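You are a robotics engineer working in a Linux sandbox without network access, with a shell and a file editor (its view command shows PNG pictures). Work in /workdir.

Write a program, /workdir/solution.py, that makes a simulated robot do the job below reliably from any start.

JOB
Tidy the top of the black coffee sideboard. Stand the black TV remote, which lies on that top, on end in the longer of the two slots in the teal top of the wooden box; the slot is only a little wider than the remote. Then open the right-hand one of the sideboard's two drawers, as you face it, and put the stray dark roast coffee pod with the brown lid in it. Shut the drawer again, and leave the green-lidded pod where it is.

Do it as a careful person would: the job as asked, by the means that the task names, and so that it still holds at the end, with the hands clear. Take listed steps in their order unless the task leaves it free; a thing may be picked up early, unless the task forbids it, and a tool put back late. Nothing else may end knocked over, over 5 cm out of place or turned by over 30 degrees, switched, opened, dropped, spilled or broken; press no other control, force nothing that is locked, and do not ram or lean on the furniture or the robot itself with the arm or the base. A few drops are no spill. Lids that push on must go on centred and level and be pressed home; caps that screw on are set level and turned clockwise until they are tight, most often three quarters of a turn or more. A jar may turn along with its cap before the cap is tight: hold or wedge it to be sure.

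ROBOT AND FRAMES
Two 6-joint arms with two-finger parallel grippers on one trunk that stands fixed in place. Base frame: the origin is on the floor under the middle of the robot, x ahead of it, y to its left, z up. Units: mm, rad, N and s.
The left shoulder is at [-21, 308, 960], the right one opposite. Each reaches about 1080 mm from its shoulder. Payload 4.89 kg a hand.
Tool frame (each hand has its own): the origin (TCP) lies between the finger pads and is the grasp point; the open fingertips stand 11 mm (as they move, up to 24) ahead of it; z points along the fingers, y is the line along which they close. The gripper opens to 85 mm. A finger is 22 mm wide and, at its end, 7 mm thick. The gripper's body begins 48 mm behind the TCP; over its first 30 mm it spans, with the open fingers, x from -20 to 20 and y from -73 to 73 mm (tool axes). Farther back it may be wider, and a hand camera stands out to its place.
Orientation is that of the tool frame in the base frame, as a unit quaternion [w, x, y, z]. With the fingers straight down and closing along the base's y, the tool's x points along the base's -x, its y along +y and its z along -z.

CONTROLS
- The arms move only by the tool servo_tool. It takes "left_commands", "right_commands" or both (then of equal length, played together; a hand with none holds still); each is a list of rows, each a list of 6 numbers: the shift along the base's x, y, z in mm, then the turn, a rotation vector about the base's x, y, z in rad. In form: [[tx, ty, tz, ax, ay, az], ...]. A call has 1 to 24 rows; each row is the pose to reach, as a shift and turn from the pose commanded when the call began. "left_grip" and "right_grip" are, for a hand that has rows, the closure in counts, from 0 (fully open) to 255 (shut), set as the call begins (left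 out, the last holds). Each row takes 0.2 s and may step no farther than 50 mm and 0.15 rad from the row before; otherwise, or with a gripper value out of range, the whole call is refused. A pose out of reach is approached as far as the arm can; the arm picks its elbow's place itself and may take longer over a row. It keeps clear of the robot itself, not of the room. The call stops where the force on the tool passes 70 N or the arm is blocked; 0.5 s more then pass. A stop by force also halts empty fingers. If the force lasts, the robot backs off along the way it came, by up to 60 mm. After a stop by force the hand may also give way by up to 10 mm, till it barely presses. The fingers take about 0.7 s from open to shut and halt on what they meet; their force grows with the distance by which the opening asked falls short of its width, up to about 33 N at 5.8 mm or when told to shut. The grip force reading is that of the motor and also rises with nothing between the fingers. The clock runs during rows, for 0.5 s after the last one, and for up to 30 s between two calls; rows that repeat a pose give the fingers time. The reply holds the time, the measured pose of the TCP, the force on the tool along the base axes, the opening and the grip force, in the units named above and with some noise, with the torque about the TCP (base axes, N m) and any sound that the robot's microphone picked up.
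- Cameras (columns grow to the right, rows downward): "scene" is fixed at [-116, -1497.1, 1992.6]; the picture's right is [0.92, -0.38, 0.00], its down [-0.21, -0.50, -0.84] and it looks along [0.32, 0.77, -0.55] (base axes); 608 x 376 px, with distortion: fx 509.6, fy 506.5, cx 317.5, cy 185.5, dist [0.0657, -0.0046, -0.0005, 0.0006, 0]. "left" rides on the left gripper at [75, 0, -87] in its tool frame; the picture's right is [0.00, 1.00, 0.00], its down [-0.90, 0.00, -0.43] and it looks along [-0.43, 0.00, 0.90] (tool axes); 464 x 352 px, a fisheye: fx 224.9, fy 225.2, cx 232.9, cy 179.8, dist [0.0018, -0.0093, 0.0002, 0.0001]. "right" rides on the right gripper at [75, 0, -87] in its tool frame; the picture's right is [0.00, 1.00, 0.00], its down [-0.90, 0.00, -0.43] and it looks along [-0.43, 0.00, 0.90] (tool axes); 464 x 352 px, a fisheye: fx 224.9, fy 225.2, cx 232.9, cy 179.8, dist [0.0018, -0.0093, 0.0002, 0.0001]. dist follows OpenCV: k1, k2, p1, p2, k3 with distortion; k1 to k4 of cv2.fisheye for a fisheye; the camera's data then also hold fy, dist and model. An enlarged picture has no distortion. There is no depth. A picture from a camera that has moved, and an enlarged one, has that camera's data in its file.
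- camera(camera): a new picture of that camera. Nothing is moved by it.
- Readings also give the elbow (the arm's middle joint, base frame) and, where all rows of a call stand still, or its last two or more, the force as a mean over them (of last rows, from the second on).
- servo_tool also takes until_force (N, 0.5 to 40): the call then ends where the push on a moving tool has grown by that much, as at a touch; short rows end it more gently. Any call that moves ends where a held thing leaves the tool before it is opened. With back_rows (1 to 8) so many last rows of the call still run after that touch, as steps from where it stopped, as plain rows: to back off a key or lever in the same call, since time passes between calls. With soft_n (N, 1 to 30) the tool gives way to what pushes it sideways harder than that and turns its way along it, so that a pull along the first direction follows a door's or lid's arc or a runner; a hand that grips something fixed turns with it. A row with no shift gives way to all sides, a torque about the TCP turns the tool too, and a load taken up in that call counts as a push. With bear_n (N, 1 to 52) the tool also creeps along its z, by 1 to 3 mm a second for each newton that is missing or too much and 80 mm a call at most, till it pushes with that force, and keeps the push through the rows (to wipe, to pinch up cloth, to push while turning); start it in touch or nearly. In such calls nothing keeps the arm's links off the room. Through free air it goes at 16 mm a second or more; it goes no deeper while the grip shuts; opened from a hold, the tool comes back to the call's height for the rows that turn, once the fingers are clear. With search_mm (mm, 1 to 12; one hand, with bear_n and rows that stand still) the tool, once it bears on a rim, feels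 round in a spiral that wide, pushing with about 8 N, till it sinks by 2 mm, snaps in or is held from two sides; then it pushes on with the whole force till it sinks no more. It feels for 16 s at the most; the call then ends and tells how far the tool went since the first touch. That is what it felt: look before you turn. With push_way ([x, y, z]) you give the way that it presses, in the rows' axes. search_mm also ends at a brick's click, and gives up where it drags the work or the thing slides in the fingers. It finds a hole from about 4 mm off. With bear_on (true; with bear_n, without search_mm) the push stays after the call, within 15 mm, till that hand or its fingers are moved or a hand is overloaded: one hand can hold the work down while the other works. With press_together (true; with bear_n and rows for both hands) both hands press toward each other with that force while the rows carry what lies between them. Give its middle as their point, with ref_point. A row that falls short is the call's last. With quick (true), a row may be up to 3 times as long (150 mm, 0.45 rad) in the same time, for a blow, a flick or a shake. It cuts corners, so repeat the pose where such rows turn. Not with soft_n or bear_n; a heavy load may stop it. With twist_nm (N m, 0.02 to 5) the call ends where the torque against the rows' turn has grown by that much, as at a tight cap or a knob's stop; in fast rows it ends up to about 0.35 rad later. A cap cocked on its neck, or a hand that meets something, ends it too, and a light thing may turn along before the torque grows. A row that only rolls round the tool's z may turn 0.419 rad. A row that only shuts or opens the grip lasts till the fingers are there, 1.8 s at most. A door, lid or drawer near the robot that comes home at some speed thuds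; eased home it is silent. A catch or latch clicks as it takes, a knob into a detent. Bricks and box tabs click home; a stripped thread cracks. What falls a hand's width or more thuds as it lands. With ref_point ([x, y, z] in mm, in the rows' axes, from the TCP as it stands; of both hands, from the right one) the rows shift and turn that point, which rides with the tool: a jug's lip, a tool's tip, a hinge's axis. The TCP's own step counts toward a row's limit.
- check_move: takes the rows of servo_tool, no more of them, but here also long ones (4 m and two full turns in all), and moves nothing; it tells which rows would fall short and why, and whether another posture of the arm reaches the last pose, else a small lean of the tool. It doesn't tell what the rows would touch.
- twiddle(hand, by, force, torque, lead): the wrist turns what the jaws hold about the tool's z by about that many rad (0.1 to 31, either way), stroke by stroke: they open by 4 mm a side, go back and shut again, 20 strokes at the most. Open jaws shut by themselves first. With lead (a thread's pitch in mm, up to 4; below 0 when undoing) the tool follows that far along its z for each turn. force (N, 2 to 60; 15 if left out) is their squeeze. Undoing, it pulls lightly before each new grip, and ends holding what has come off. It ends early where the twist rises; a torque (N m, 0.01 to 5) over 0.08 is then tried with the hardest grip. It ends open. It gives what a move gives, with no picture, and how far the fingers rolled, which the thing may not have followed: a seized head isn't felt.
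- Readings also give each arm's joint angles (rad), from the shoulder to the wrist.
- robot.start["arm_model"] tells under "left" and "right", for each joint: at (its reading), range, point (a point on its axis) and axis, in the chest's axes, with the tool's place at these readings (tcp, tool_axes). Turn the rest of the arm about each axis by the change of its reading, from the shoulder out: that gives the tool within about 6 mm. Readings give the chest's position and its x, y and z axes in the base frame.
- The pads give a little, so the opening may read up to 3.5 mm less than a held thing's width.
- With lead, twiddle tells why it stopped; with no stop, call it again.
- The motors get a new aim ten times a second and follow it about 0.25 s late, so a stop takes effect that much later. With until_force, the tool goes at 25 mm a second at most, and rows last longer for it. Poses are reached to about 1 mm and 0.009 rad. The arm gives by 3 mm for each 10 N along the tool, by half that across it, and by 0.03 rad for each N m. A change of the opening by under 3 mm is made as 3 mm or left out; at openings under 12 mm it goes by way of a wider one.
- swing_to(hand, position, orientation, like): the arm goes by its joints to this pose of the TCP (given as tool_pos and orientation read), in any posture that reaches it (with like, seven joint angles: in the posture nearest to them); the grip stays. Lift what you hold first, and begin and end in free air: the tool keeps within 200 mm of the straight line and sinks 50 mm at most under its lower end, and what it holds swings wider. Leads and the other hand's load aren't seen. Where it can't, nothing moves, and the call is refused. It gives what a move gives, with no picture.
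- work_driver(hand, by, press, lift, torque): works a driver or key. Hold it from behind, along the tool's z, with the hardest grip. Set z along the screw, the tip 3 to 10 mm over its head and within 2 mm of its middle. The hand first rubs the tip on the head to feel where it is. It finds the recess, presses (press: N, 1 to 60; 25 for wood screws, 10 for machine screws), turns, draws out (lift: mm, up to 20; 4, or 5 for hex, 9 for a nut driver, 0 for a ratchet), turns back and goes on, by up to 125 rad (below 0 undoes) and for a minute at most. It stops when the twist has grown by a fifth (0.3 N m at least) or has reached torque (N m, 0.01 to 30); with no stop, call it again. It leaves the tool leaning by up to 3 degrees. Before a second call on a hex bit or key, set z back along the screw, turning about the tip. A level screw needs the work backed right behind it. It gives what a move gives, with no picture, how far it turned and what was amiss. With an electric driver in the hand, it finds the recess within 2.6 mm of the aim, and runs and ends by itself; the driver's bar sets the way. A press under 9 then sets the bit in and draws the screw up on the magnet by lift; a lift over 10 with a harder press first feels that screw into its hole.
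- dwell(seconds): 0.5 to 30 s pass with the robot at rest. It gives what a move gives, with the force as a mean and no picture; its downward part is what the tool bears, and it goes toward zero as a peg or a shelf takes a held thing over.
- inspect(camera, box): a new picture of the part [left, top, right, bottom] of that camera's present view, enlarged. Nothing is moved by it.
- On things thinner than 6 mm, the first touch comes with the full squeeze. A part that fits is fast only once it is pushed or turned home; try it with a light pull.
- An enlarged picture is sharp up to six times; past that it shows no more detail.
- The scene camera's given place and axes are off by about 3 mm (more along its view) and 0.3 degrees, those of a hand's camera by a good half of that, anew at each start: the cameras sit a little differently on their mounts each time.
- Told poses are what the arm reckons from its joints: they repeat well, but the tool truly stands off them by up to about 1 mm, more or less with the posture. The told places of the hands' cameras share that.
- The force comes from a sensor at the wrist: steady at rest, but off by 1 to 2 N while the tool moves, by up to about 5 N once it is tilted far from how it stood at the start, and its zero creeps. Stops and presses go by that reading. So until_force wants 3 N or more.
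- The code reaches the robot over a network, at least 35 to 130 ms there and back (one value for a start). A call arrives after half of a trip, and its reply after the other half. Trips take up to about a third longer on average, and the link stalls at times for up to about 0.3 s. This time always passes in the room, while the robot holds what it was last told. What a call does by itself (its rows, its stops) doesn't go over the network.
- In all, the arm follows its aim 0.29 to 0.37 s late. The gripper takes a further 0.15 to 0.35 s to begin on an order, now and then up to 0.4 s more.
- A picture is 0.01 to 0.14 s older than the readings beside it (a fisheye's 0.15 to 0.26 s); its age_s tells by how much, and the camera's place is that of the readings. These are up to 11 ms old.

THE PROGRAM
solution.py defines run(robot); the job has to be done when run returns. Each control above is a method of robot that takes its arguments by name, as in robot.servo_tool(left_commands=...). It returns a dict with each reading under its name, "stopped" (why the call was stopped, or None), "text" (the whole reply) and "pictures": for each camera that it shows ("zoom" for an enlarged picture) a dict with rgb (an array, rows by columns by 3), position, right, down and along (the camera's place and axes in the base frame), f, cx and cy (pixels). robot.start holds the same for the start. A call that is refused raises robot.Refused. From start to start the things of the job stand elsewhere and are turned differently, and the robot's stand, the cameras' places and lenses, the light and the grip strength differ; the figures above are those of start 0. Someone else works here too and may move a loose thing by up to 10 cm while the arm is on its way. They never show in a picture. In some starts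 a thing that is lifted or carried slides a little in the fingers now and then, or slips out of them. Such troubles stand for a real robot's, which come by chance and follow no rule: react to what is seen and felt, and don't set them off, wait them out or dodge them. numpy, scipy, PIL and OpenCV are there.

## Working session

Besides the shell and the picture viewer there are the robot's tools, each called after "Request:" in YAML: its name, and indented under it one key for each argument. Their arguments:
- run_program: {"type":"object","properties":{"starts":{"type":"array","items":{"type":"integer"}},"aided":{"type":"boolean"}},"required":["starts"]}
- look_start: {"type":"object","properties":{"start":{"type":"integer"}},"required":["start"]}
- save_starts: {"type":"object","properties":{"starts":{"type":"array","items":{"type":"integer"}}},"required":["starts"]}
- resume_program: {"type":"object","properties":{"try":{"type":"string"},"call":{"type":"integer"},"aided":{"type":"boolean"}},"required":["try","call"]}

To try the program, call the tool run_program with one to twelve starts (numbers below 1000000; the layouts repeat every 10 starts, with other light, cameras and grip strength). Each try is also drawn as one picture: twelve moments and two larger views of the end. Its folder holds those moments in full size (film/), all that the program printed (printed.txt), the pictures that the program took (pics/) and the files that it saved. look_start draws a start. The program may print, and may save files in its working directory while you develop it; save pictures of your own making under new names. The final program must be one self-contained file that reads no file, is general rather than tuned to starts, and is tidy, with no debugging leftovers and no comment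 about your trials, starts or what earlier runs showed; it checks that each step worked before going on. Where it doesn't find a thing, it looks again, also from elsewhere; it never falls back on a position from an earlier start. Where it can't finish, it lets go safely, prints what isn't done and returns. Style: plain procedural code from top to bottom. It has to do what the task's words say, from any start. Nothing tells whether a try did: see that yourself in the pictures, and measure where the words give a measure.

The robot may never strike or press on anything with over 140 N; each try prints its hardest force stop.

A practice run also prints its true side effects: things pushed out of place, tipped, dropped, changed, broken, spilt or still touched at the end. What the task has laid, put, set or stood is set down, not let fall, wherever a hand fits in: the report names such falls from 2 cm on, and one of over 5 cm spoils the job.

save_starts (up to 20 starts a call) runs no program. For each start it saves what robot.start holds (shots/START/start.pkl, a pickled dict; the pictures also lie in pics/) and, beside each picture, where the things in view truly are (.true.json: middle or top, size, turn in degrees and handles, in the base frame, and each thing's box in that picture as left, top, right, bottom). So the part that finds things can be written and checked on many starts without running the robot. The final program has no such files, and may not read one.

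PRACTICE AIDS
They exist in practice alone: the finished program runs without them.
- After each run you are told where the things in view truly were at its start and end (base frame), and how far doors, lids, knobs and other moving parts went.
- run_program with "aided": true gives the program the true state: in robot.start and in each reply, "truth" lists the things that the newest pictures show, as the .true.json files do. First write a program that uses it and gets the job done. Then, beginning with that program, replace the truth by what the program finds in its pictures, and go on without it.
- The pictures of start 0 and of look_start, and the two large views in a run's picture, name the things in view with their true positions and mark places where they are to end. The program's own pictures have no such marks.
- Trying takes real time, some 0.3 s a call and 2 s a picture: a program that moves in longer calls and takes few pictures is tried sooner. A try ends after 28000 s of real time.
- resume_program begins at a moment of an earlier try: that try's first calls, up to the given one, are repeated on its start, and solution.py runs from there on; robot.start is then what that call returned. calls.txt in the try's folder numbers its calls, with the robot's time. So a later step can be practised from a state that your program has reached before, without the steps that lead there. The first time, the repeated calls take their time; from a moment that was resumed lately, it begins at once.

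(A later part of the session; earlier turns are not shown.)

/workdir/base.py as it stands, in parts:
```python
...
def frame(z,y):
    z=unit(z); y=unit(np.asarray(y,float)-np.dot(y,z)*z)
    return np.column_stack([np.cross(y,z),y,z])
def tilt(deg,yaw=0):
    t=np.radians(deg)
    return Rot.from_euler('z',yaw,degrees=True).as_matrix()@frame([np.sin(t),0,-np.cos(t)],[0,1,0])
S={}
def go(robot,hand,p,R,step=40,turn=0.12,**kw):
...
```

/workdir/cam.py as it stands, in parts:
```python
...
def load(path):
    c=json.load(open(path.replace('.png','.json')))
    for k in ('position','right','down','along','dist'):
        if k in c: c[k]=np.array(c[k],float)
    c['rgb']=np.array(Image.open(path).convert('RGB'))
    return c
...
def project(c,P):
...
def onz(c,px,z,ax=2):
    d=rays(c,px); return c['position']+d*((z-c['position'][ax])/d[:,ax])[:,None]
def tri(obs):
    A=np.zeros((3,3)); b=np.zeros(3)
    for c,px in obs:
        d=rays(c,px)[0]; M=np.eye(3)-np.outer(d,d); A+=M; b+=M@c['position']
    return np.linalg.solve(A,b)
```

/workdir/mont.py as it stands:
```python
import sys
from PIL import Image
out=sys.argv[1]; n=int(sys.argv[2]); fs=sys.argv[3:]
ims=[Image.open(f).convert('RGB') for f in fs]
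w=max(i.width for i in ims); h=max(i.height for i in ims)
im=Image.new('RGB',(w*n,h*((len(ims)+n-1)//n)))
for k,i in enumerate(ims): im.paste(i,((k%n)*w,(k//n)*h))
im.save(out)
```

View /workdir/pics/a.png

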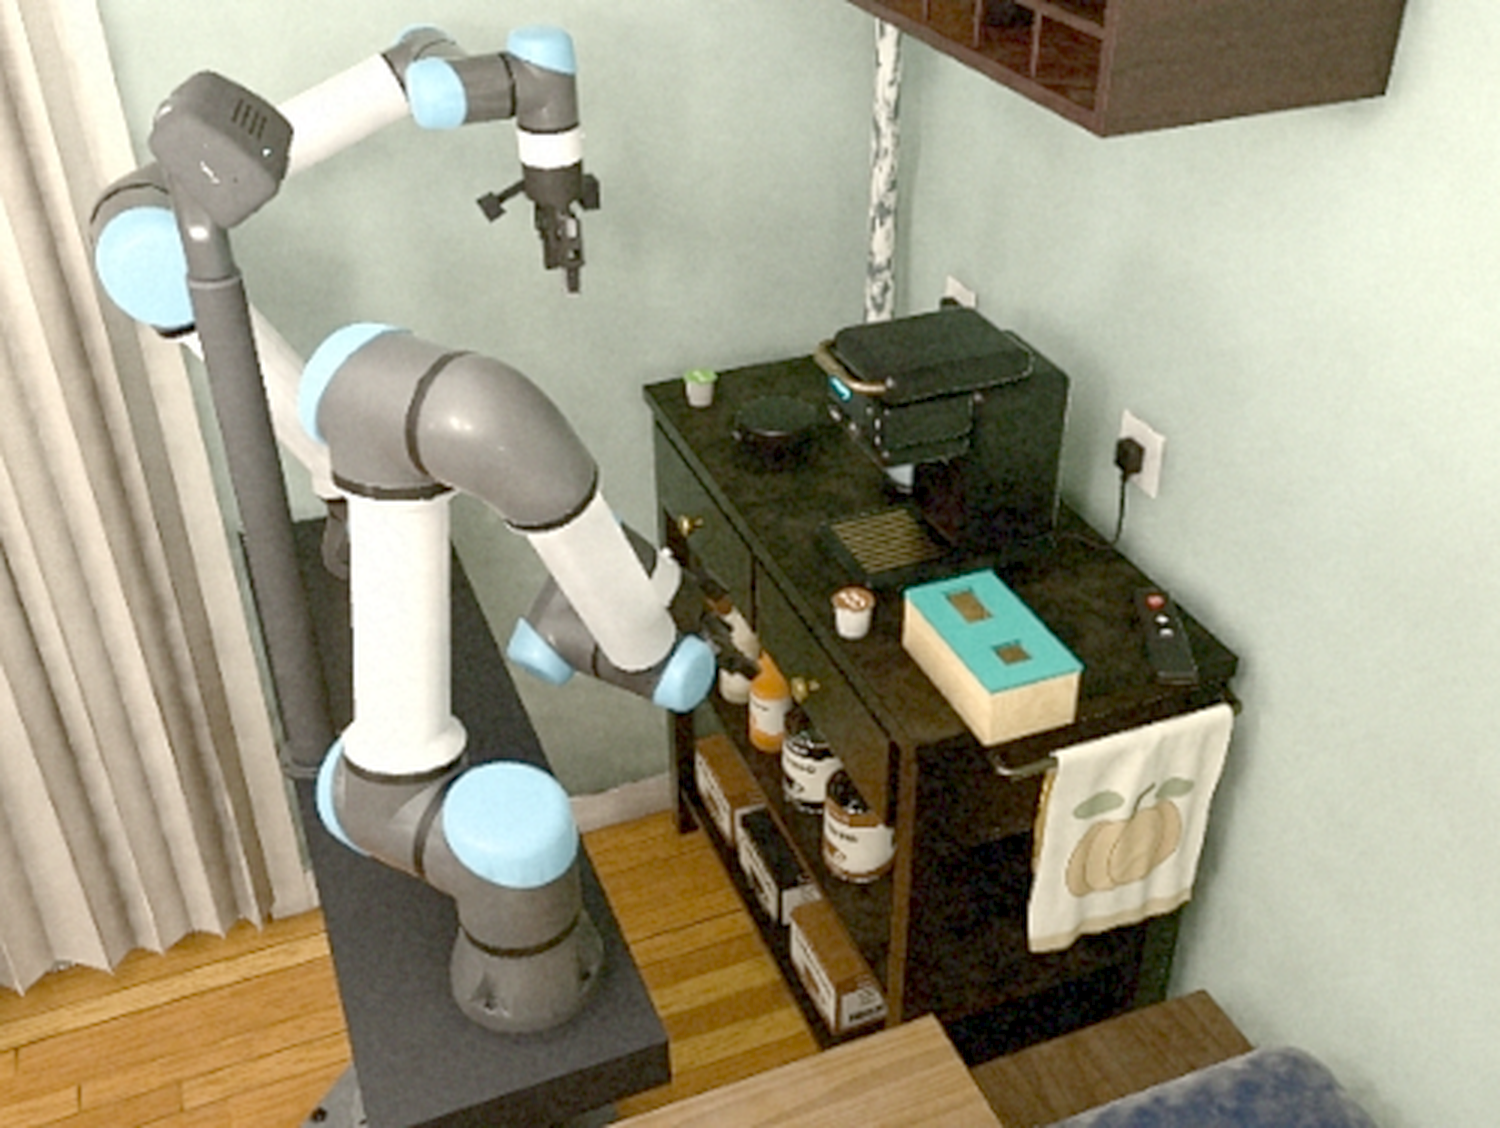

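```bash
cd /workdir; cat base.py > solution.py; cat >> solution.py <<'E'

def run(robot):
    S['r']=robot.start
    # gripper seen from the other hand
    go(robot,'left',[380,200,1250],tilt(0))
    go(robot,'right',[380,-200,1150],tilt(0))
    Rl=frame([0,-0.9,-0.43],[1,0,0])
    print(Rl)
    go(robot,'left',[380,50,1130],Rot.from_euler('z',-90,degrees=True).as_matrix()@tilt(65+50))
    robot.camera(camera='left')
    robot.inspect(camera='left',box=[132,80,332,280])
    go(robot,'right',[380,-200,1150],tilt(0,90))
    robot.inspect(camera='left',box=[132,80,332,280])
    for g in (60,117,180,255):
        r=robot.servo_tool(right_commands=[[0]*6]*3,right_grip=g); print(g,r['right_opening'],r['right_finger_force'])
        if g in(117,255): robot.inspect(camera='left',box=[132,80,332,280])
    S['r']=r
    go(robot,'left',[330,250,1230],tilt(0))
    go(robot,'right',[400,-120,1100],tilt(35),right_grip=100)
    go(robot,'right',[420,-120,900],tilt(35))
    robot.camera(camera='right')
    robot.inspect(camera='scene',box=[280,170,380,270])
    go(robot,'right',[478,-120,822],tilt(35),until_force=8)
    robot.camera(camera='right')
    r=robot.servo_tool(right_commands=[[0]*6],right_grip=255); S['r']=r; print(r['right_opening'],r['right_finger_force'],r['right_force'])
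    robot.inspect(camera='scene',box=[260,150,380,270])
    for x in (474,470,460,440,400,350,300,260):
        r=go(robot,'right',[x,-120,822],tilt(35),step=10); print(r['right_opening'])
    robot.camera(camera='scene')
    r=robot.servo_tool(right_commands=[[0]*6],right_grip=100); S['r']=r
    go(robot,'right',[240,-120,900],tilt(35))
    go(robot,'right',[400,-120,1050],tilt(0),right_grip=0)
    robot.camera(camera='right')
    robot.camera(camera='scene')
E
```

```text
(no output)
```

Request:
run_program:
  starts: [1]

```text
start 1: the program ran to its end; ended at 50 s after 36 calls; force stops 0; side effects: none; picture: runs/004_start1/film.png
truly, at the start (base frame, mm): tv remote middle [820.0, -315.0, 928.0], turned -132.0 degrees; coffee pod drawer middle [645.0, -120.0, 802.0], slid to 0.0 (shut 0.0, open 288.0); dark roast coffee pod middle [550.0, -157.0, 941.0], turned 59.0 degrees; brew button middle [588.0, 15.0, 1114.0], slid to -0.0 (shut 0.0, open 2.0); cup size dial middle [575.0, -72.0, 1137.0], turned to 0.0 degrees (shut 0.0, open 100.0); brewer lid middle [683.0, -30.0, 1200.0], turned to -0.0 degrees (shut 0.0, open 80.0); shape sorter middle [630.0, -310.0, 958.0], turned 90.0 degrees; pod coffee brewer middle [710.0, 32.0, 1050.0], turned -90.0 degrees; brewer water tank middle [765.0, 115.0, 1042.0], turned -90.0 degrees; frother button middle [570.0, 310.0, 941.0], slid to -0.0 (shut 0.0, open 2.0)
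truly, at the end (base frame, mm): tv remote middle [820.0, -315.0, 928.0], turned -132.0 degrees; coffee pod drawer middle [427.0, -120.0, 802.0], slid to 218.1 (shut 0.0, open 288.0); dark roast coffee pod middle [550.0, -157.0, 941.0], turned 59.0 degrees; coffee pod drawer inside top [486.0, -120.0, 771.0], turned -90.0 degrees; cup size dial middle [575.0, -72.0, 1137.0], turned to 0.0 degrees (shut 0.0, open 100.0); brew button middle [588.0, 15.0, 1114.0], slid to -0.0 (shut 0.0, open 2.0); decaf coffee pod middle [411.0, -120.0, 792.0], turned -91.0 degrees; decaf coffee pod middle [412.0, -189.0, 792.0], turned -87.0 degrees; decaf coffee pod middle [412.0, -48.0, 792.0], turned -86.0 degrees; hazelnut coffee pod middle [476.0, -119.0, 792.0], turned -94.0 degrees; hazelnut coffee pod middle [477.0, -192.0, 792.0], turned -84.0 degrees; hazelnut coffee pod middle [475.0, -47.0, 792.0], turned -92.0 degrees; decaf coffee pod middle [413.0, -259.0, 792.0], turned -96.0 degrees; mild coffee pod middle [539.0, -112.0, 792.0], turned -92.0 degrees; decaf coffee pod middle [411.0, 22.0, 792.0], turned -89.0 degrees; mild coffee pod middle [539.0, -182.0, 792.0], turned -90.0 degrees
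truly, parts that move: coffee pod drawer slides from 0 (shut) to 288 (open) mm: 0 at the start, 0 to 218.1 on the way, 218.1 at the end; brew button slides from 0 (shut) to 2 (open) mm: -0 at the start, -0 to -0 on the way, -0 at the end; cup size dial turns from 0 (shut) to 100 (open) degrees: 0 at the start, 0 to 0 on the way, 0 at the end; brewer lid turns from 0 (shut) to 80 (open) degrees: -0 at the start, -0 to -0 on the way, -0 at the end; frother button slides from 0 (shut) to 2 (open) mm: -0 at the start, -0 to -0 on the way, -0 at the end; volume down button slides from 0 (shut) to 2 (open) mm: -0 at the start, -0 to -0 on the way, -0 at the end; volume up button slides from 0 (shut) to 2 (open) mm: -0 at the start, -0 to -0 on the way, -0 at the end
q [0.25, -0.258, 0.0, 1.515, 1.257, 1.567, 0.25] t 1.7
go right [ 380 -200 1150] err [-0.7  0.5  0.4] 0.005 F [-0.1, -0.1, -0.3] q [0.255, -0.304, 0.0, 1.806, 1.504, 1.574, 0.255] t 3.4
[[ 0.          1.          0.        ]
 [ 0.43110071  0.         -0.90230382]
 [-0.90230382  0.         -0.43110071]]
go left [ 380   50 1130] err [ 0.7 27.5 22.6] 0.449 F [-0.2, -1.6, 1.7] q [-0.094, 0.223, 0.0, 2.358, 4.744, 0.201, 0.838] t 7.5
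go right [ 380 -200 1150] err [-0.2  0.2  0. ] 0.007 F [0.0, -0.1, 0.2] q [0.253, -0.3, 0.0, 1.805, 1.501, 1.574, -1.323] t 11.1
60 65.3 0.1
117 46.4 0.0
180 25.3 0.1
255 0.0 24.4
go left [ 330  250 1230] err [-0.2  0.6  0. ] 0.004 F [-0.3, 0.0, -0.2] q [0.127, -0.443, 0.0, 1.682, 1.243, 1.571, 0.127] t 22.1
go right [ 400 -120 1100] err [ 0.  -0.3  0.4] 0.004 F [-0.2, -3.6, -0.9] q [0.597, -0.3, 0.0, 2.175, 2.396, 1.895, 0.51] t 25.6
go right [ 420 -120  900] err [-0.4 -0.3  0. ] 0.004 F [-0.1, -3.5, -0.9] q [0.567, 0.133, 0.0, 2.461, 3.131, 1.883, 0.48] t 27.5
go right [ 478 -120  822] err [ 0.6  0.1 -0.2] 0.009 F [-0.1, -3.5, -0.6] q [0.492, 0.456, 0.0, 2.384, 3.391, 1.852, 0.408] t 32.3
29.4 31.5 [-0.1, -2.4, -0.9]
go right [ 474 -120  822] err [ 4.1  0.3 -0.3] 0.008 F [10.5, -2.0, -0.7] q [0.492, 0.457, 0.0, 2.388, 3.402, 1.852, 0.408] t 34.5
29.4
go right [ 470 -120  822] err [-1.1  0.1 -0.5] 0.003 F [11.1, -2.8, -0.8] q [0.501, 0.447, 0.0, 2.403, 3.4, 1.852, 0.424] t 35.4
29.4
go right [ 460 -120  822] err [ 0.4  0.1 -0.5] 0.003 F [9.8, 0.2, -1.1] q [0.51, 0.44, 0.0, 2.423, 3.409, 1.854, 0.431] t 36.3
29.4
go right [ 440 -120  822] err [-0.3  0.3 -0.3] 0.007 F [10.9, 0.5, -2.9] q [0.536, 0.422, 0.0, 2.461, 3.428, 1.864, 0.456] t 37.6
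29.4
go right [ 400 -120  822] err [ 0.1  0.3 -0.3] 0.008 F [10.4, 1.1, -5.5] q [0.597, 0.393, 0.0, 2.529, 3.447, 1.894, 0.513] t 39.0
29.4
go right [ 350 -120  822] err [ 0.   0.1 -0.3] 0.006 F [10.9, 3.9, -6.3] q [0.693, 0.358, 0.0, 2.602, 3.457, 1.943, 0.6] t 40.9
29.4
go right [ 300 -120  822] err [ 0.3  0.3 -0.2] 0.004 F [10.9, 4.5, -6.7] q [0.808, 0.323, 0.0, 2.662, 3.438, 1.997, 0.709] t 42.8
29.4
go right [ 260 -120  822] err [ 0.3  0.3 -0.2] 0.005 F [10.7, 3.2, -6.3] q [0.922, 0.286, 0.0, 2.69, 3.374, 2.051, 0.824] t 44.5
29.4
go right [ 240 -120  900] err [-3.3 -1.9  2.5] 0.013 F [-0.3, -3.5, -1.1] q [0.981, -0.131, 0.0, 2.639, 2.873, 2.066, 0.878] t 48.1
go right [ 400 -120 1050] err [ 0.3 -0.3  0.9] 0.002 F [-0.1, -0.3, -0.4] q [0.422, -0.115, 0.0, 1.915, 1.799, 1.571, 0.424] t 50.0
```

```bash
cd /workdir; ls runs/004_start1/pics/*.png | grep -v 000_; python3 mont.py pics/a.png 4 $(ls runs/004_start1/pics/*.png | grep -v 000_)
```

```text
runs/004_start1/pics/005_left.png
runs/004_start1/pics/006_zoom.png
runs/004_start1/pics/008_zoom.png
runs/004_start1/pics/012_zoom.png
runs/004_start1/pics/016_zoom.png
runs/004_start1/pics/021_right.png
runs/004_start1/pics/022_zoom.png
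runs/004_start1/pics/025_right.png
runs/004_start1/pics/027_zoom.png
runs/004_start1/pics/038_scene.png
runs/004_start1/pics/043_right.png
runs/004_start1/pics/044_scene.png
```

View /workdir/pics/a.png

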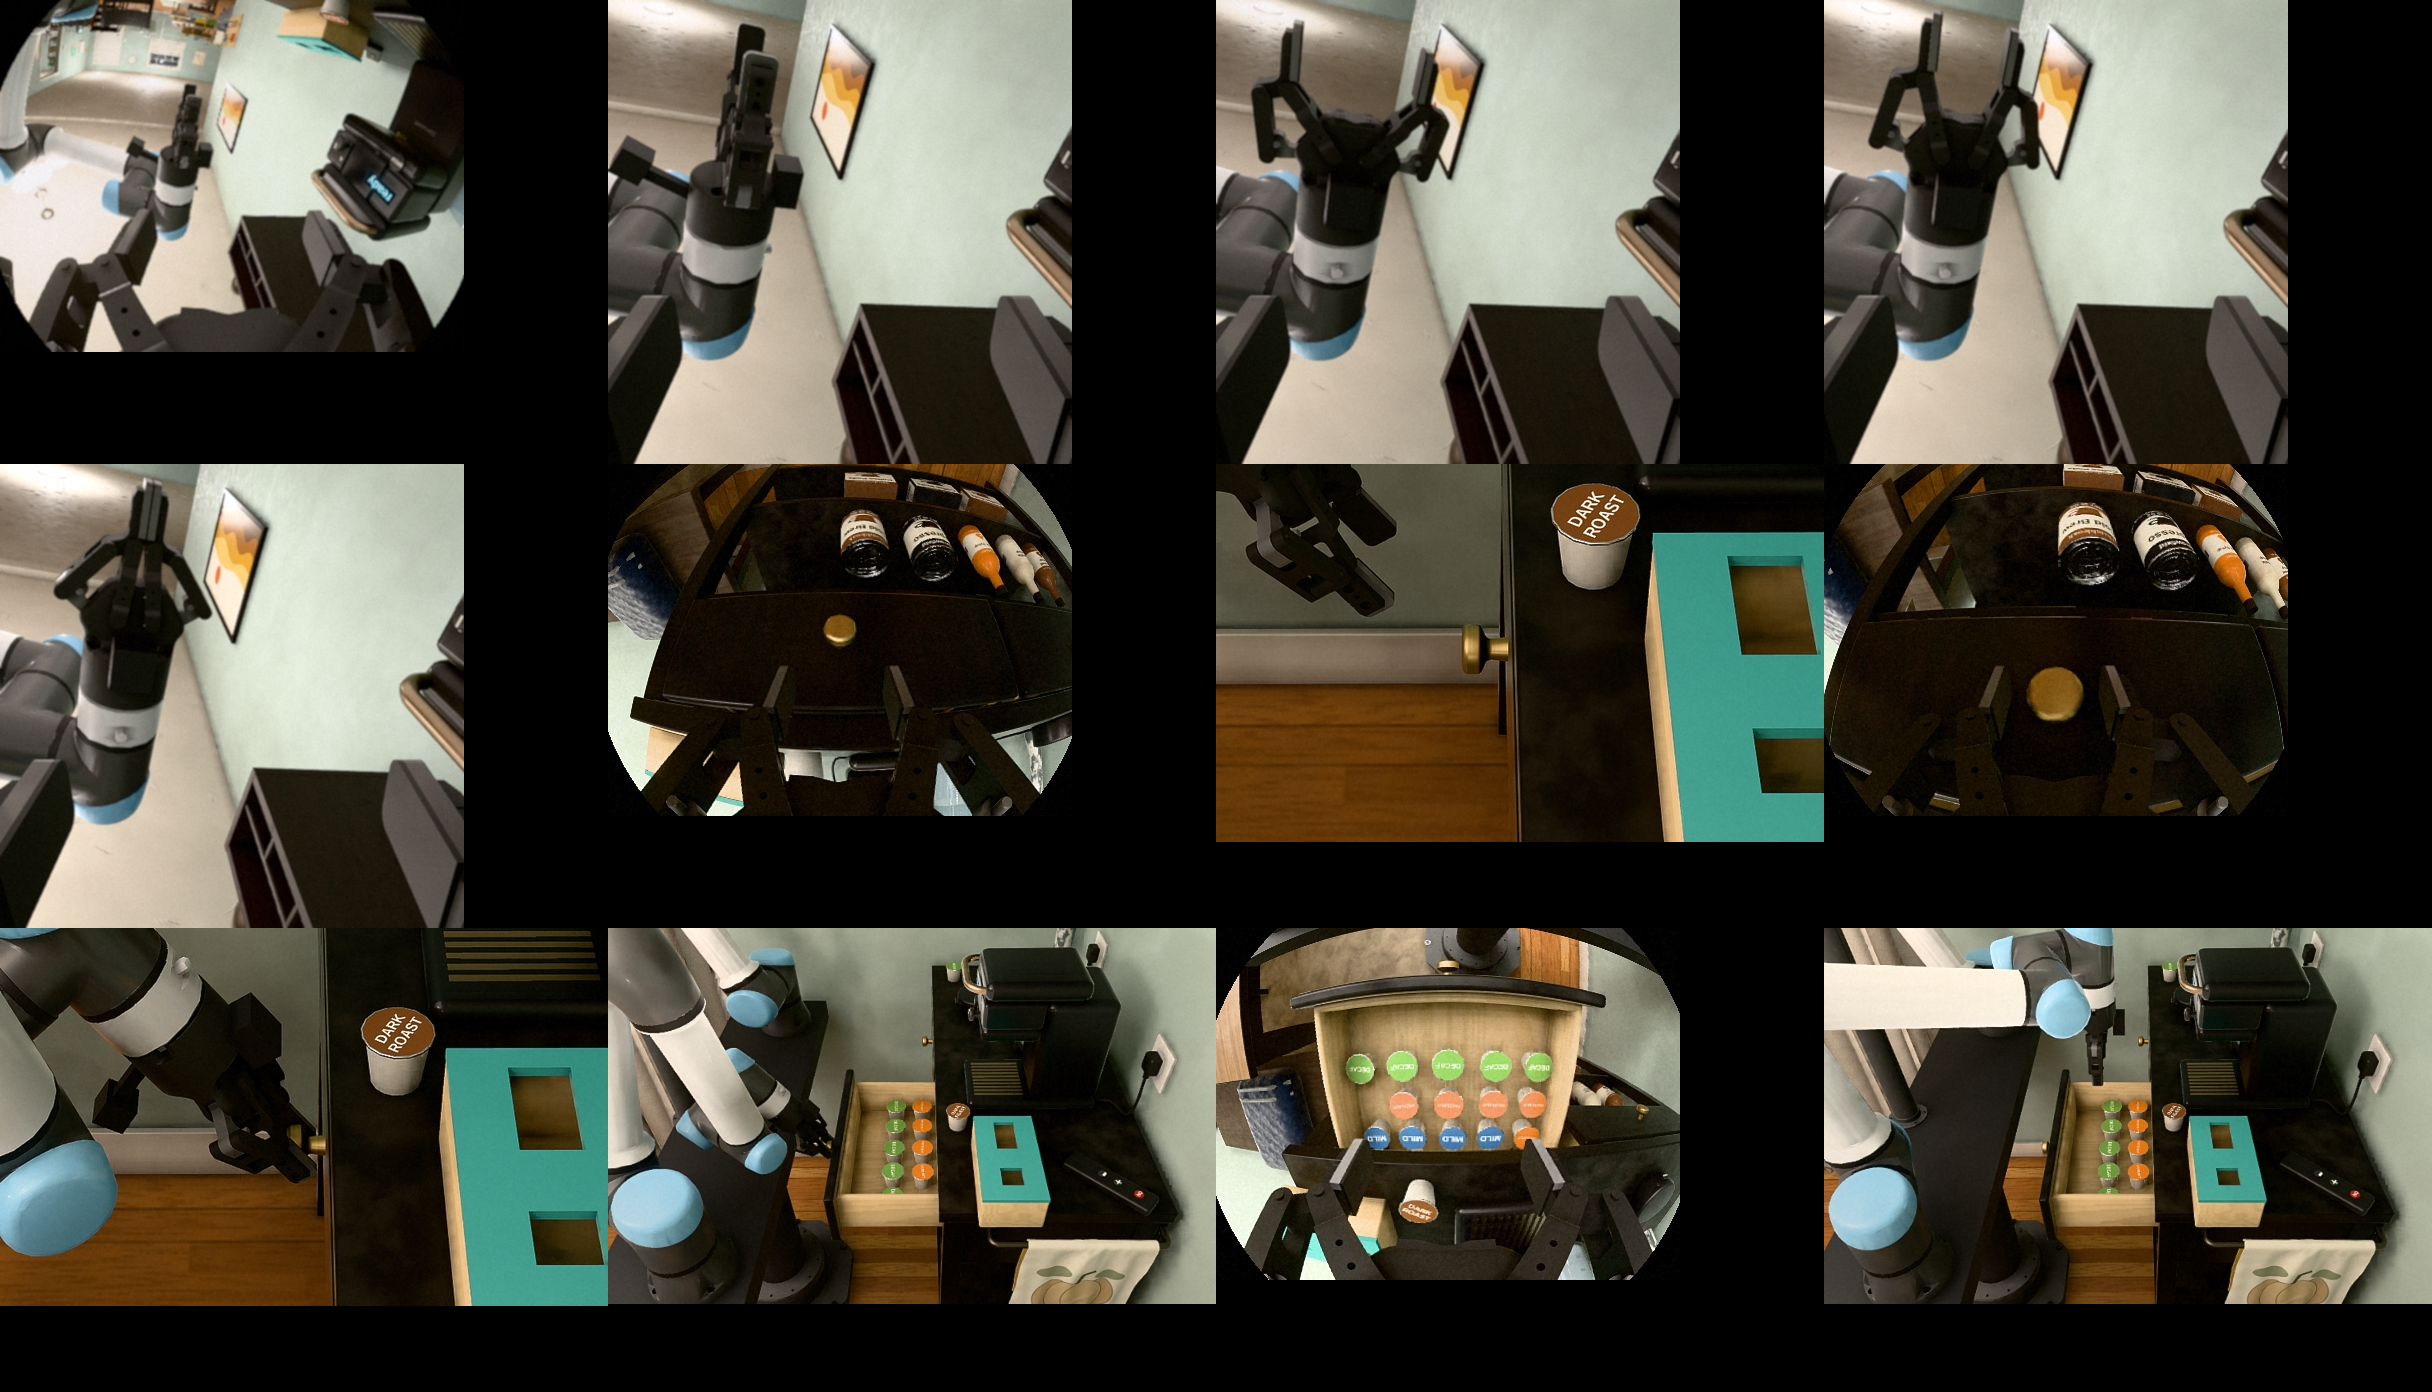

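```bash
cd /workdir; python3 - <<'E'
from cam import *
np.set_printoptions(precision=0,suppress=True)
P='runs/004_start1/pics/'
tcp=np.array([379.4,-199.6,1150.3])
def show(f,name,pts,y=-200):
    q=onz(load(P+f),pts,y,1)-tcp
    print(name,[(int(-a[0]),int(-a[2])) for a in q])
show('006_zoom.png','camera',[[20,136],[47,150],[33,185],[3,170]])
show('006_zoom.png','conn',[[168,157],[194,160],[186,208],[163,205]])
show('006_zoom.png','body',[[84,165],[76,250],[153,265],[65,340],[135,345],[100,360]])
show('008_zoom.png','open',[[78,28],[86,30],[38,85],[42,158],[212,48],[233,115],[212,180],[130,112]])
show('012_zoom.png','46',[[107,14],[117,14],[72,72],[46,145],[197,32],[213,105],[210,168]])
c=load(P+'043_right.png')
print('front top',onz(c,[[80,70],[232,48],[388,64]],860))
print('floor',onz(c,[[133,100],[232,91],[345,95],[135,190]],771))
print('rim',onz(c,[[100,78],[232,62],[365,78],[122,213],[345,210]],845))
s=load(P+'044_scene.png')
print('rimcorner',tri([(c,[100,78]),(s,[228,271])]),tri([(c,[365,78]),(s,[247,154])]))
print('frontcorner',tri([(c,[76,72]),(s,[218,275])]),tri([(c,[389,66]),(s,[241,143])]))
z=load(P+'022_zoom.png')
print('knob',onz(z,[[247,185],[264,185],[255,160],[255,210],[290,185]],815))
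print('top edge',onz(z,[[294,100],[302,370]],920))
print('pod',onz(z,[[336,50],[424,50]],962),onz(z,[[345,108],[408,108]],920))
print('slot',onz(z,[[512,93],[587,93],[601,190],[526,190]],997))
E
```

```text
camera [(86, -78), (66, -86), (76, -119), (98, -108)]
conn [(-27, -78), (-49, -78), (-52, -126), (-30, -125)]
body [(38, -95), (39, -182), (-32, -194), (42, -300), (-30, -307), (4, -331)]
open [(50, 7), (44, 7), (74, -36), (70, -94), (-44, 13), (-73, -33), (-69, -94), (8, -45)]
46 [(32, 20), (25, 21), (52, -23), (67, -82), (-30, 22), (-54, -28), (-65, -83)]
front top [[ 289. -333.  860.]
 [ 286. -121.  860.]
 [ 280.   96.  860.]]
floor [[ 350. -291.  771.]
 [ 344. -122.  771.]
 [ 339.   73.  771.]
 [ 523. -314.  771.]]
rim [[ 306. -308.  845.]
 [ 303. -121.  845.]
 [ 307.   66.  845.]
 [ 528. -311.  845.]
 [ 522.   70.  845.]]
rimcorner [ 307. -299.  859.] [310.  51. 869.]
frontcorner [ 294. -324.  881.] [289.  86. 876.]
knob [[ 478. -117.  815.]
 [ 488. -117.  815.]
 [ 483.  -96.  815.]
 [ 482. -138.  815.]
 [ 504. -117.  815.]]
top edge [[ 504. -152.  920.]
 [ 505. -340.  920.]]
pod [[ 526. -156.  962.]
 [ 574. -156.  962.]] [[ 532. -158.  920.]
 [ 567. -158.  920.]]
slot [[ 611. -226.  997.]
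 [ 649. -226.  997.]
 [ 647. -293.  997.]
 [ 611. -293.  997.]]
```

```bash
cd /workdir; cat > drawbox.py <<'E'
from cam import *
import itertools
def draw(c,boxes,scale=1,gamma=0.5):
    im=cv2.resize((255*(c['rgb']/255.)**gamma).astype(np.uint8),None,fx=scale,fy=scale,interpolation=cv2.INTER_CUBIC)
    for lo,hi in boxes:
        C=np.array(list(itertools.product(*zip(lo,hi))),float)
        for a,b in itertools.combinations(C,2):
            if (a!=b).sum()==1:
                p=(project(c,np.linspace(a,b,20))+.5)*scale-.5
                cv2.polylines(im,[np.int32(p*16)],False,(255,0,0),1,cv2.LINE_AA,4)
    return im
E
python3 - <<'E'
from drawbox import *
B=[((700,-105,920),(847,175,1180)),((555,-105,1060),(800,45,1218)),((572,-105,920),(700,45,947)),((910,-145,1030),(940,-110,1085)),((505,-380,895),(927,560,920))]
a=draw(load('shots/4/pics/000_scene.png'),B,3)[100:800,850:1650]
b=draw(load('shots/9/pics/000_scene.png'),B,2)[:700,500:1150]
Image.fromarray(np.hstack([a,b])).save('pics/a.png')
E
```

```text
(no output)
```

View /workdir/pics/a.png

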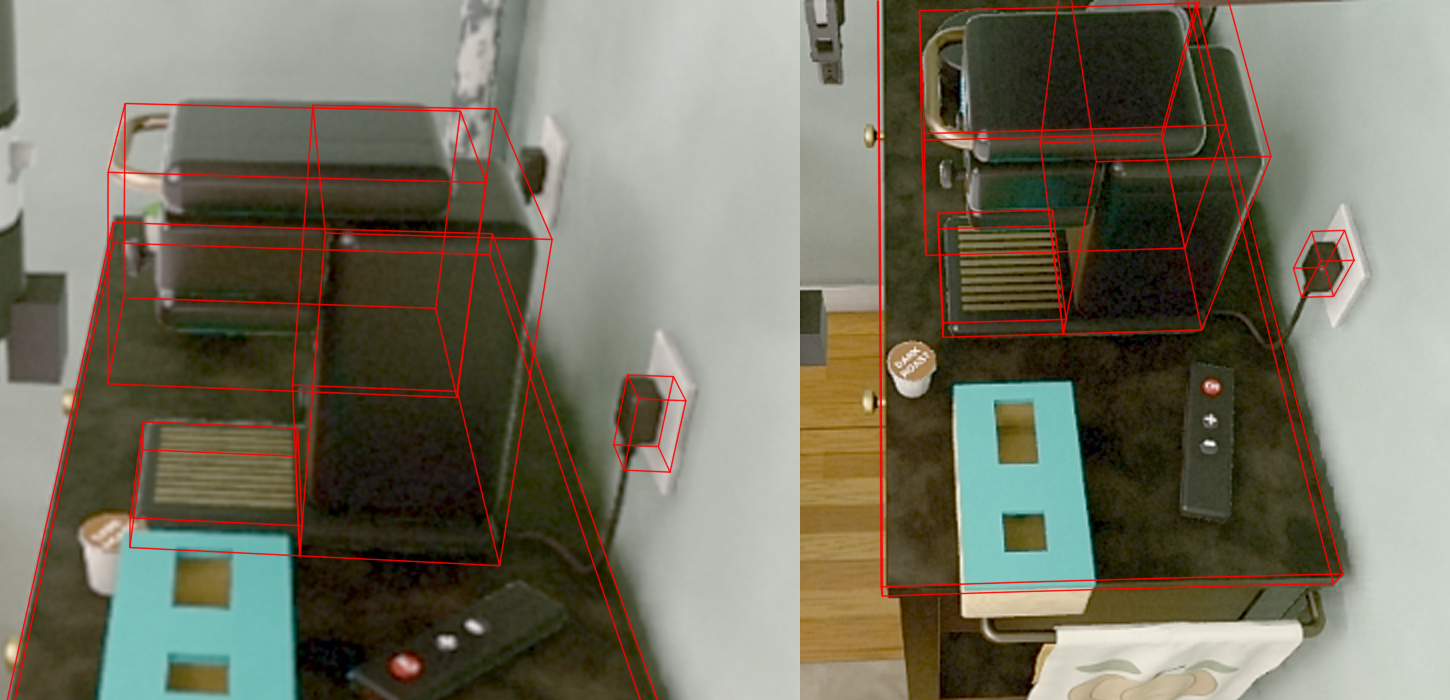

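```bash
cd /workdir; cat > aided.py <<'E'
import pickle
from types import SimpleNamespace
import cv2
import numpy as np
from scipy.spatial.transform import Rotation

UP = np.array([0.0, 0.0, 1.0])
FIXTURES = [((22, -260, -815), (444, 680, 105)),
            ((457, -1000, -815), (600, 1000, 1000)),
            ((217, 15, 105), (364, 295, 365)),
            ((72, 15, 250), (317, 165, 403)),
            ((89, 15, 105), (217, 165, 132)),
            ((422, -28, 105), (457, 12, 270))]

def turn_z(deg):
    return Rotation.from_euler('z', deg, degrees=True).as_matrix()
def attitude(yaw, tilt):
    return Rotation.from_euler('ZY', [yaw, 180 - tilt], degrees=True).as_matrix()
def wrap(deg):
    return (deg + 180) % 360 - 180
def tool_pose(job, hand='right'):
    w, x, y, z = job.reading[hand + '_orientation']
    return np.array(job.reading[hand + '_tool_pos']), Rotation.from_quat([x, y, z, w]).as_matrix()

def move(job, goal, yaw=None, tilt=None, hand='right', step=30.0, turn=6.5, **options):
    begin = tool_pose(job, hand)[0]
    a0 = job.angles[hand]
    a1 = np.array([a0[0] if yaw is None else yaw, a0[1] if tilt is None else tilt], float)
    count = int(np.ceil(max(np.linalg.norm(goal - begin) / step, np.linalg.norm(a1 - a0) / turn, 1)))
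    shares = np.arange(1, count + 1) / count
    for part in np.array_split(shares, int(np.ceil(count / 24))):
        place, axes = tool_pose(job, hand)
        rows = [[*(begin + s * (goal - begin) - place),
                 *Rotation.from_matrix(attitude(*(a0 + s * (a1 - a0))) @ axes.T).as_rotvec()] for s in part]
        job.reading = job.robot.servo_tool(**{hand + '_commands': np.round(rows, 4).tolist()}, **options)
        if job.reading['stopped']: break
    job.angles[hand] = a1
    r = job.reading
    err = tool_pose(job, hand)[0] - goal
    if r['stopped'] or np.linalg.norm(err) > 2.5:
        print('  go', np.round(goal), a1, 'err', np.round(err, 1), 'F', r[hand + '_force'], r['stopped'], extra(r))
    return r['stopped']
def extra(r):
    return [l for l in r['text'].split('\n') if not l.startswith(('clock', 'left', 'right_', 'chest', 'right joints'))]
def grip(job, width):
    counts = int(np.clip(round((85.2 - width) / 0.333), 0, 255))
    job.reading = job.robot.servo_tool(right_commands=[[0.0] * 6], right_grip=counts)
    return job.reading['right_opening']
def tip_reach(width):
    return 24 - 13 * (width / 85) ** 2.5
def hand_spheres(width):
    tip, half = tip_reach(width), width / 2
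    balls = [(x, s * (half + 4), tip - back, 5) for s in (-1, 1) for x in (-7, 7) for back in (5, 15, 25)]
    balls += [(x, s * y, z, r) for s in (-1, 1) for x in (-6, 6)
              for y, z, r in ((half + 7, tip - 35, 8), (half + 19, tip - 48, 13), (half / 2 + 38, tip - 72, 13), (56, -88, 14), (20, -68, 20))]
    balls += [(81, 0, -98, 26), (55, 0, -120, 18), (-36, 0, -96, 27), (-36, 0, -112, 27)]
    balls += [(0, 0, z, 40) for z in range(-115, -180, -20)] + [(0, 0, z, 46) for z in range(-190, -275, -20)]
    return np.array(balls, float)
def block(low, high, origin, yaw):
    low, high = np.array(low, float), np.array(high, float)
    return origin + turn_z(yaw) @ (low + high) / 2, (high - low) / 2, turn_z(yaw)
def clearance(place, yaw, tilt, width, blocks, floors=()):
    balls = hand_spheres(width)
    centres = place + balls[:, :3] @ attitude(yaw, tilt).T
    least = np.inf
    for k, (middle, half, axes) in enumerate(blocks):
        over = np.abs((centres - middle) @ axes) - half
        gaps = np.linalg.norm(np.maximum(over, 0), axis=1) + np.minimum(over.max(axis=1), 0) - balls[:, 3]
        least = min(least, gaps[16:].min() if k == 0 else gaps.min())
    return least

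def shot(job, tag, cam='right', box=None):
    r = job.robot.inspect(camera=cam, box=box) if box else job.robot.camera(camera=cam)
    pic = r['pictures']['zoom' if box else cam]
    T = {}
    for t in r.get('truth', []) if isinstance(r.get('truth'), list) else r.get('truth', {}).get('things', []):
        T.setdefault(t['name'], t)
    job.truth.update(T)
    job.log.append(dict(tag=tag, pic=pic, truth=r.get('truth'), reading={k: v for k, v in job.reading.items() if k not in ('pictures', 'arm_model')}))
    return T
def show(job, T, name, tag):
    t = T.get(name)
    if t:
        p, R = tool_pose(job)
        print(tag, t['centre'], t['yaw'], t['tilt'], 'in tool', np.round((t['centre'] - p) @ R), 'open', job.reading['right_opening'], 't', job.reading['clock'])
    else:
        print(tag, 'unseen', job.reading['right_opening'])

def steps(job):
    V = lambda *a: np.array(a, float)
    move(job, V(330, 220, 1200), 0, 20, hand='left')
    move(job, V(400, -250, 1200), 0, 20)
    shot(job, 'first_left', 'left'); shot(job, 'first_right')
    knob = V(483, -120, 815); top = 920
    fixed = [block(lo, hi, knob, 0) for lo, hi in FIXTURES]
    move(job, V(580, -290, 1160), 0, 0); shot(job, 'box1')
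    move(job, V(690, -290, 1130), 0, 0); shot(job, 'box2')
    move(job, V(780, -260, 1100), 0, 0); T = shot(job, 'remote1'); show(job, T, 'tv remote', 'remote1')
    boxc = V(*job.truth['shape sorter']['centre']); boxc[2] = top
    box = block((-100, -55, 0), (100, 55, 77), boxc, job.truth['shape sorter']['yaw'])
    for attempt in range(3):
        rem = job.truth['tv remote']; c = V(*rem['centre'])
        best = None
        for end in (90, -90):
            yaw = wrap(rem['yaw'] + end)
            if abs(yaw) > 166: continue
            u = turn_z(yaw)[:, 0]
            for off in (25, 30, 35, 40, 45):
                for tilt in (0, -10, -20):
                    ax = attitude(yaw, tilt)
                    low = tip_reach(46) * np.cos(np.radians(tilt)) + 11 * abs(np.sin(np.radians(tilt)))
                    pad = c + u * off
                    place = pad - ax[:, 2] * 14; place[2] = top + 2.5 + low
                    cl = min(clearance(place + UP * h, yaw, tilt, 70, fixed + [box]) for h in (0, 50, 100))
                    score = min(cl, 20) - abs(off - 35) * .2 - abs(tilt) * .2 + (2 if end == 90 else 0)
                    if best is None or score > best[0]: best = (score, cl, yaw, tilt, off, place, end)
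        _, cl, yaw, tilt, off, place, end = best
        print('plan', round(cl, 1), yaw, tilt, off, np.round(place), end)
        grip(job, 70)
        move(job, V(780, -260, 1080), yaw, tilt)
        move(job, place + UP * 100); T = shot(job, 'remote2'); show(job, T, 'tv remote', 'remote2')
        if np.linalg.norm(job.truth['tv remote']['centre'] - c) > 2: continue
        move(job, place + UP * 30); T = shot(job, 'remote3'); show(job, T, 'tv remote', 'remote3')
        if np.linalg.norm(job.truth['tv remote']['centre'] - c) > 2:
            move(job, place + UP * 120); continue
        break
    move(job, place, step=8, until_force=8)
    print('grip', grip(job, 0), job.reading['right_finger_force'], job.reading['right_force'])
    T = shot(job, 'held0'); show(job, T, 'tv remote', 'held0'); shot(job, 'held0z', box=[152, 10, 312, 290])
    move(job, place + UP * 110); T = shot(job, 'held1'); show(job, T, 'tv remote', 'held1')
    move(job, V(740, -255, place[2] + 110)); move(job, V(740, -255, place[2] + 110), 0, tilt)
    T = shot(job, 'held2'); show(job, T, 'tv remote', 'held2')
    slot = boxc + turn_z(job.truth['shape sorter']['yaw']) @ V(49, 0, 77)
    # remote's lower end in the tool frame
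    foot = (c - turn_z(yaw)[:, 0] * 85 - place) @ attitude(yaw, tilt)
    Rg = attitude(0, 90 + tilt)
    hover = slot + UP * 20 - Rg @ foot
    move(job, hover + V(60, 0, -15), 0, 45 + tilt); T = shot(job, 'held3'); show(job, T, 'tv remote', 'held3')
    move(job, hover, 0, 90 + tilt); T = shot(job, 'held4'); show(job, T, 'tv remote', 'held4'); shot(job, 'held4z', box=[152, 10, 312, 290]); shot(job, 'held4l', 'left')
    if job.reading['right_opening'] < 35:
        print('LOST'); move(job, V(700, -260, 1150), 0, 0); grip(job, 85); move(job, V(780, -260, 1100)); T = shot(job, 'lost'); show(job, T, 'tv remote', 'lost'); shot(job, 'losts', 'scene')
    else:
        move(job, hover - UP * 80, step=6, until_force=6)
        move(job, hover - UP * 100, step=1, until_force=4)
        T = shot(job, 'seated'); show(job, T, 'tv remote', 'seated')
        grip(job, 70)
        move(job, tool_pose(job)[0] - Rg[:, 2] * 60, step=15)
        T = shot(job, 'stood'); show(job, T, 'tv remote', 'stood')
        move(job, V(450, -230, 1120), 0, 35)
    grip(job, 55)
    move(job, V(420, -120, 1000), 0, 35)
    move(job, V(420, -120, 900), 0, 35); shot(job, 'knob1')
    hold = knob + V(-5, 0, 7)
    move(job, hold - attitude(0, 35)[:, 2] * 35); shot(job, 'knob2')
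    move(job, hold, step=8, until_force=8)
    print('knob', grip(job, 0), job.reading['right_finger_force'])
    move(job, hold - V(20, 0, 0), step=5, soft_n=6); print(job.reading['right_force'])
    move(job, hold - V(205, 0, 0), step=15, soft_n=6); print(job.reading['right_force'], job.reading['right_opening'], job.reading['right_orientation'])
    grip(job, 55); open_hold = tool_pose(job)[0]
    move(job, open_hold + V(-5, 0, 100))
    move(job, V(430, -120, 1030), 0, 0); grip(job, 85); shot(job, 'drawer')
    move(job, V(520, -170, 1090), 0, 0); T = shot(job, 'pod1'); show(job, T, 'dark roast coffee pod', 'pod1')
    d = job.truth['coffee pod drawer']['now']; print('drawer', d)
    standing = block((-15, -25, 77), (15, 25, 180), V(slot[0], slot[1], top), 0)
    panel = block((24 - d, -205, -80), (42 - d, 205, 66), knob, 0)
    pods = block((122 - d, -180, -44), (300 - d, 180, -2), knob, 0)
    floor = block((42 - d, -180, -60), (300 - d, 180, -44), knob, 0)
    spot = knob + V(82 - d, 0, -2)
    for attempt in range(3):
        lid = V(*job.truth['dark roast coffee pod']['centre']) + UP * 21
        best = None
        for tilt in (0, 10, -10, 20, -20):
            put = max((min(clearance(spot - attitude(y, tilt)[:, 2] * 3 + UP * h, y, tilt, 60, [floor, panel, pods] + fixed) for h in (0, 40, 80)), y) for y in (0, 165))
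            for yaw in range(-150, 151, 10):
                place = lid - attitude(yaw, tilt)[:, 2] * 3
                cl = min(clearance(place + UP * h, yaw, tilt, 68, fixed + [box, standing]) for h in (0, 40, 80))
                score = min(cl, 20, put[0] + 8) - abs(tilt) * .2 - abs(yaw) * .02
                if best is None or score > best[0]: best = (score, cl, yaw, tilt, place, put)
        _, cl, yaw, tilt, place, put = best
        print('pod plan', round(cl, 1), yaw, tilt, put)
        grip(job, 68)
        move(job, V(470, -170, 1060), yaw, tilt)
        move(job, place + UP * 70); T = shot(job, 'pod2'); show(job, T, 'dark roast coffee pod', 'pod2')
        if np.linalg.norm(job.truth['dark roast coffee pod']['centre'] + UP * 21 - lid) > 2: continue
        break
    move(job, place, step=8, until_force=6)
    print('pod grip', grip(job, 42), job.reading['right_finger_force'], job.reading['right_force'])
    T = shot(job, 'podheld0'); show(job, T, 'dark roast coffee pod', 'podheld0')
    move(job, place + UP * 35); T = shot(job, 'podheld1'); show(job, T, 'dark roast coffee pod', 'podheld1')
    move(job, V(430, place[1], place[2] + 35))
    goal = spot - attitude(put[1], tilt)[:, 2] * 3
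    move(job, V(goal[0], goal[1], 930), put[1], tilt); T = shot(job, 'podheld2'); show(job, T, 'dark roast coffee pod', 'podheld2')
    move(job, goal + UP * 12, step=10, until_force=6)
    move(job, goal - UP * 8, step=1, until_force=4)
    T = shot(job, 'podset'); show(job, T, 'dark roast coffee pod', 'podset')
    grip(job, 60)
    move(job, V(goal[0], goal[1], 960)); T = shot(job, 'podleft'); show(job, T, 'dark roast coffee pod', 'podleft')
    move(job, V(340, -120, 990), 0, 35); grip(job, 55)
    move(job, open_hold + V(-5, 0, 100)); shot(job, 'knob3')
    move(job, open_hold, step=10, until_force=8)
    print('knob', grip(job, 0))
    move(job, hold - V(15, 0, 0), step=10, soft_n=6); print(job.reading['right_force'])
    move(job, hold + V(12, 0, 0), step=2, until_force=15); print(job.reading['right_force'])
    grip(job, 55)
    move(job, hold - attitude(0, 35)[:, 2] * 90); shot(job, 'knob4')
    move(job, V(400, -250, 1150), 0, 20); shot(job, 'last')

def run(robot):
    job = SimpleNamespace(robot=robot, reading=robot.start, angles={'left': np.zeros(2), 'right': np.zeros(2)}, truth={}, log=[])
    try:
        steps(job)
    finally:
        pickle.dump(job.log, open('log.pkl', 'wb'))
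E
cp aided.py solution.py; python3 -c "
import aided,numpy as np
print(np.round(aided.attitude(0,0),2)); print(np.round(aided.attitude(0,90),2)); print(aided.tip_reach(46))"
```

```text
[[-1.  0.  0.]
 [ 0.  1.  0.]
 [-0.  0. -1.]]
[[ 0.  0.  1.]
 [ 0.  1.  0.]
 [-1.  0.  0.]]
21.199145056727197
```

Request:
run_program:
  starts: [2]
  aided: true

```text
start 2: the program ran to its end; ended at 136 s after 88 calls; force stops 0; side effects: curtain was changed; picture: runs/005_start2/film.png
truly, at the start (base frame, mm): tv remote middle [848.0, -202.0, 928.0], turned 109.0 degrees; coffee pod drawer middle [645.0, -120.0, 802.0], slid to 0.0 (shut 0.0, open 288.0); dark roast coffee pod middle [547.0, -162.0, 941.0], turned 154.0 degrees; brew button middle [588.0, 15.0, 1114.0], slid to -0.0 (shut 0.0, open 2.0); cup size dial middle [575.0, -72.0, 1137.0], turned to 0.0 degrees (shut 0.0, open 100.0); shape sorter middle [630.0, -310.0, 958.0], turned 90.0 degrees; brewer lid middle [683.0, -30.0, 1200.0], turned to -0.0 degrees (shut 0.0, open 80.0); pod coffee brewer middle [710.0, 32.0, 1050.0], turned -90.0 degrees; remote power button middle [796.0, -220.0, 938.0], slid to -0.0 (shut 0.0, open 2.0); brewer water tank middle [765.0, 115.0, 1042.0], turned -90.0 degrees; frother button middle [570.0, 310.0, 941.0], slid to -0.0 (shut 0.0, open 2.0)
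truly, at the end (base frame, mm): tv remote middle [629.0, -261.0, 1012.0], turned -90.0 degrees; coffee pod drawer middle [645.0, -120.0, 802.0], slid to 0.0 (shut 0.0, open 288.0); dark roast coffee pod middle [565.0, -120.0, 792.0], turned -146.0 degrees; remote power button middle [620.0, -261.0, 1067.0], slid to -0.0 (shut 0.0, open 2.0); cup size dial middle [575.0, -72.0, 1137.0], turned to 0.0 degrees (shut 0.0, open 100.0); volume up button middle [620.0, -261.0, 1027.0], slid to -0.0 (shut 0.0, open 2.0); volume down button middle [620.0, -261.0, 997.0], slid to -0.0 (shut 0.0, open 2.0); shape sorter middle [630.0, -310.0, 958.0], turned 90.0 degrees; brew button middle [588.0, 15.0, 1114.0], slid to -0.0 (shut 0.0, open 2.0); brewer lid middle [683.0, -30.0, 1200.0], turned to -0.0 degrees (shut 0.0, open 80.0); frother button middle [570.0, 310.0, 941.0], slid to -0.0 (shut 0.0, open 2.0); milk frother base middle [630.0, 310.0, 943.0], turned -90.0 degrees; pod coffee brewer middle [710.0, 32.0, 1050.0], turned -90.0 degrees; decaf coffee pod middle [570.0, 470.0, 941.0], turned -90.0 degrees
truly, parts that move: coffee pod drawer slides from 0 (shut) to 288 (open) mm: 0 at the start, 0 to 205.7 on the way, 0 at the end; brew button slides from 0 (shut) to 2 (open) mm: -0 at the start, -0 to -0 on the way, -0 at the end; cup size dial turns from 0 (shut) to 100 (open) degrees: 0 at the start, 0 to 0 on the way, 0 at the end; brewer lid turns from 0 (shut) to 80 (open) degrees: -0 at the start, -0 to -0 on the way, -0 at the end; remote power button slides from 0 (shut) to 2 (open) mm: -0 at the start, -0 to -0 on the way, -0 at the end; frother button slides from 0 (shut) to 2 (open) mm: -0 at the start, -0 to -0 on the way, -0 at the end; volume up button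 slides from 0 (shut) to 2 (open) mm: -0 at the start, -0 to -0 on the way, -0 at the end; volume down button slides from 0 (shut) to 2 (open) mm: -0 at the start, -0 to -0 on the way, -0 at the end
1101.0] -90.0 90 in tool [35. -0. 23.] open 46.0 t 40.5
  go [ 613. -261. 1039.] [ 0. 80.] err [-0.1  0.2 10.7] F [-1.0, -1.3, -2.8] stopped in row 13 (right hand): the force on the tool changed by as much as was asked; the commanded pose now lies on the row's line, as far along as the tool got ["stopped in row 13 (right hand): the force on the tool changed by as much as was asked; the commanded pose now lies on the row's line, as far along as the tool got"]
seated [629.0, -261.0, 1012.0] -90.0 90 in tool [35. -0. 23.] open 46.0 t 48.5
stood [629.0, -261.0, 1012.0] -90.0 90 in tool [35.  0. 83.] open 70.0 t 51.6
knob 29.7 43.0
  go [ 458. -120.  822.] [ 0. 35.] err [ 4.4 -0.1  0. ] F [12.7, 1.8, -1.4] None []
[12.7, 1.8, -1.4]
[11.5, 0.7, -1.3] 29.7 [0.302, 0.003, 0.953, -0.001]
  go [ 267. -120.  922.] [ 0. 35.] err [-3.7 -1.   0.6] F [-1.0, -0.5, -1.5] None []
pod1 [547.0, -162.0, 941.0] 154.0 0 in tool [-27.   9. 149.] open 84.7 t 79.8
drawer 205.7
pod plan 13.2 -60 -10 (np.float64(19.72724332045889), 0)
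pod2 [547.0, -162.0, 941.0] 154.0 0 in tool [-16.   0.  93.] open 68.0 t 85.7
pod grip 46.9 23.6 [0.3, 0.7, 0.5]
podheld0 [547.0, -162.0, 941.0] 154.0 0 in tool [-4.  0. 23.] open 46.9 t 91.0
podheld1 [546.0, -162.0, 976.0] 154.0 1 in tool [-3. -0. 24.] open 46.9 t 92.3
podheld2 [360.0, -120.0, 906.0] -146.0 1 in tool [-4. -0. 24.] open 46.4 t 97.0
  go [ 360. -120.  808.] [  0. -10.] err [-0.5 -0.1  8. ] F [0.3, 1.4, 1.1] stopped in row 16 (right hand): the force on the tool changed by as much as was asked; the commanded pose now lies on the row's line, as far along as the tool got ["stopped in row 16 (right hand): the force on the tool changed by as much as was asked; the commanded pose now lies on the row's line, as far along as the tool got"]
podset [359.0, -120.0, 792.0] -146.0 0 in tool [-4.  0. 24.] open 46.4 t 105.8
podleft [359.0, -120.0, 792.0] -146.0 0 in tool [-28.   1. 165.] open 60.1 t 109.2
knob 29.7
  go [ 463. -120.  822.] [ 0. 35.] err [-5.  -0.4  0.3] F [-14.7, -0.6, 2.4] None []
[-14.7, -0.6, 2.4]
  go [ 490. -120.  822.] [ 0. 35.] err [-10.7  -0.2   0.2] F [-3.7, -1.3, -1.8] stopped in row 15 (right hand): the force on the tool changed by as much as was asked; the commanded pose now lies on the row's line, as far along as the tool got ['heard: thud', "stopped in row 15 (right hand): the force on the tool changed by as much as was asked; the commanded pose now lies on the row's line, as far along as the tool got"]
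[-3.7, -1.3, -1.8]
```

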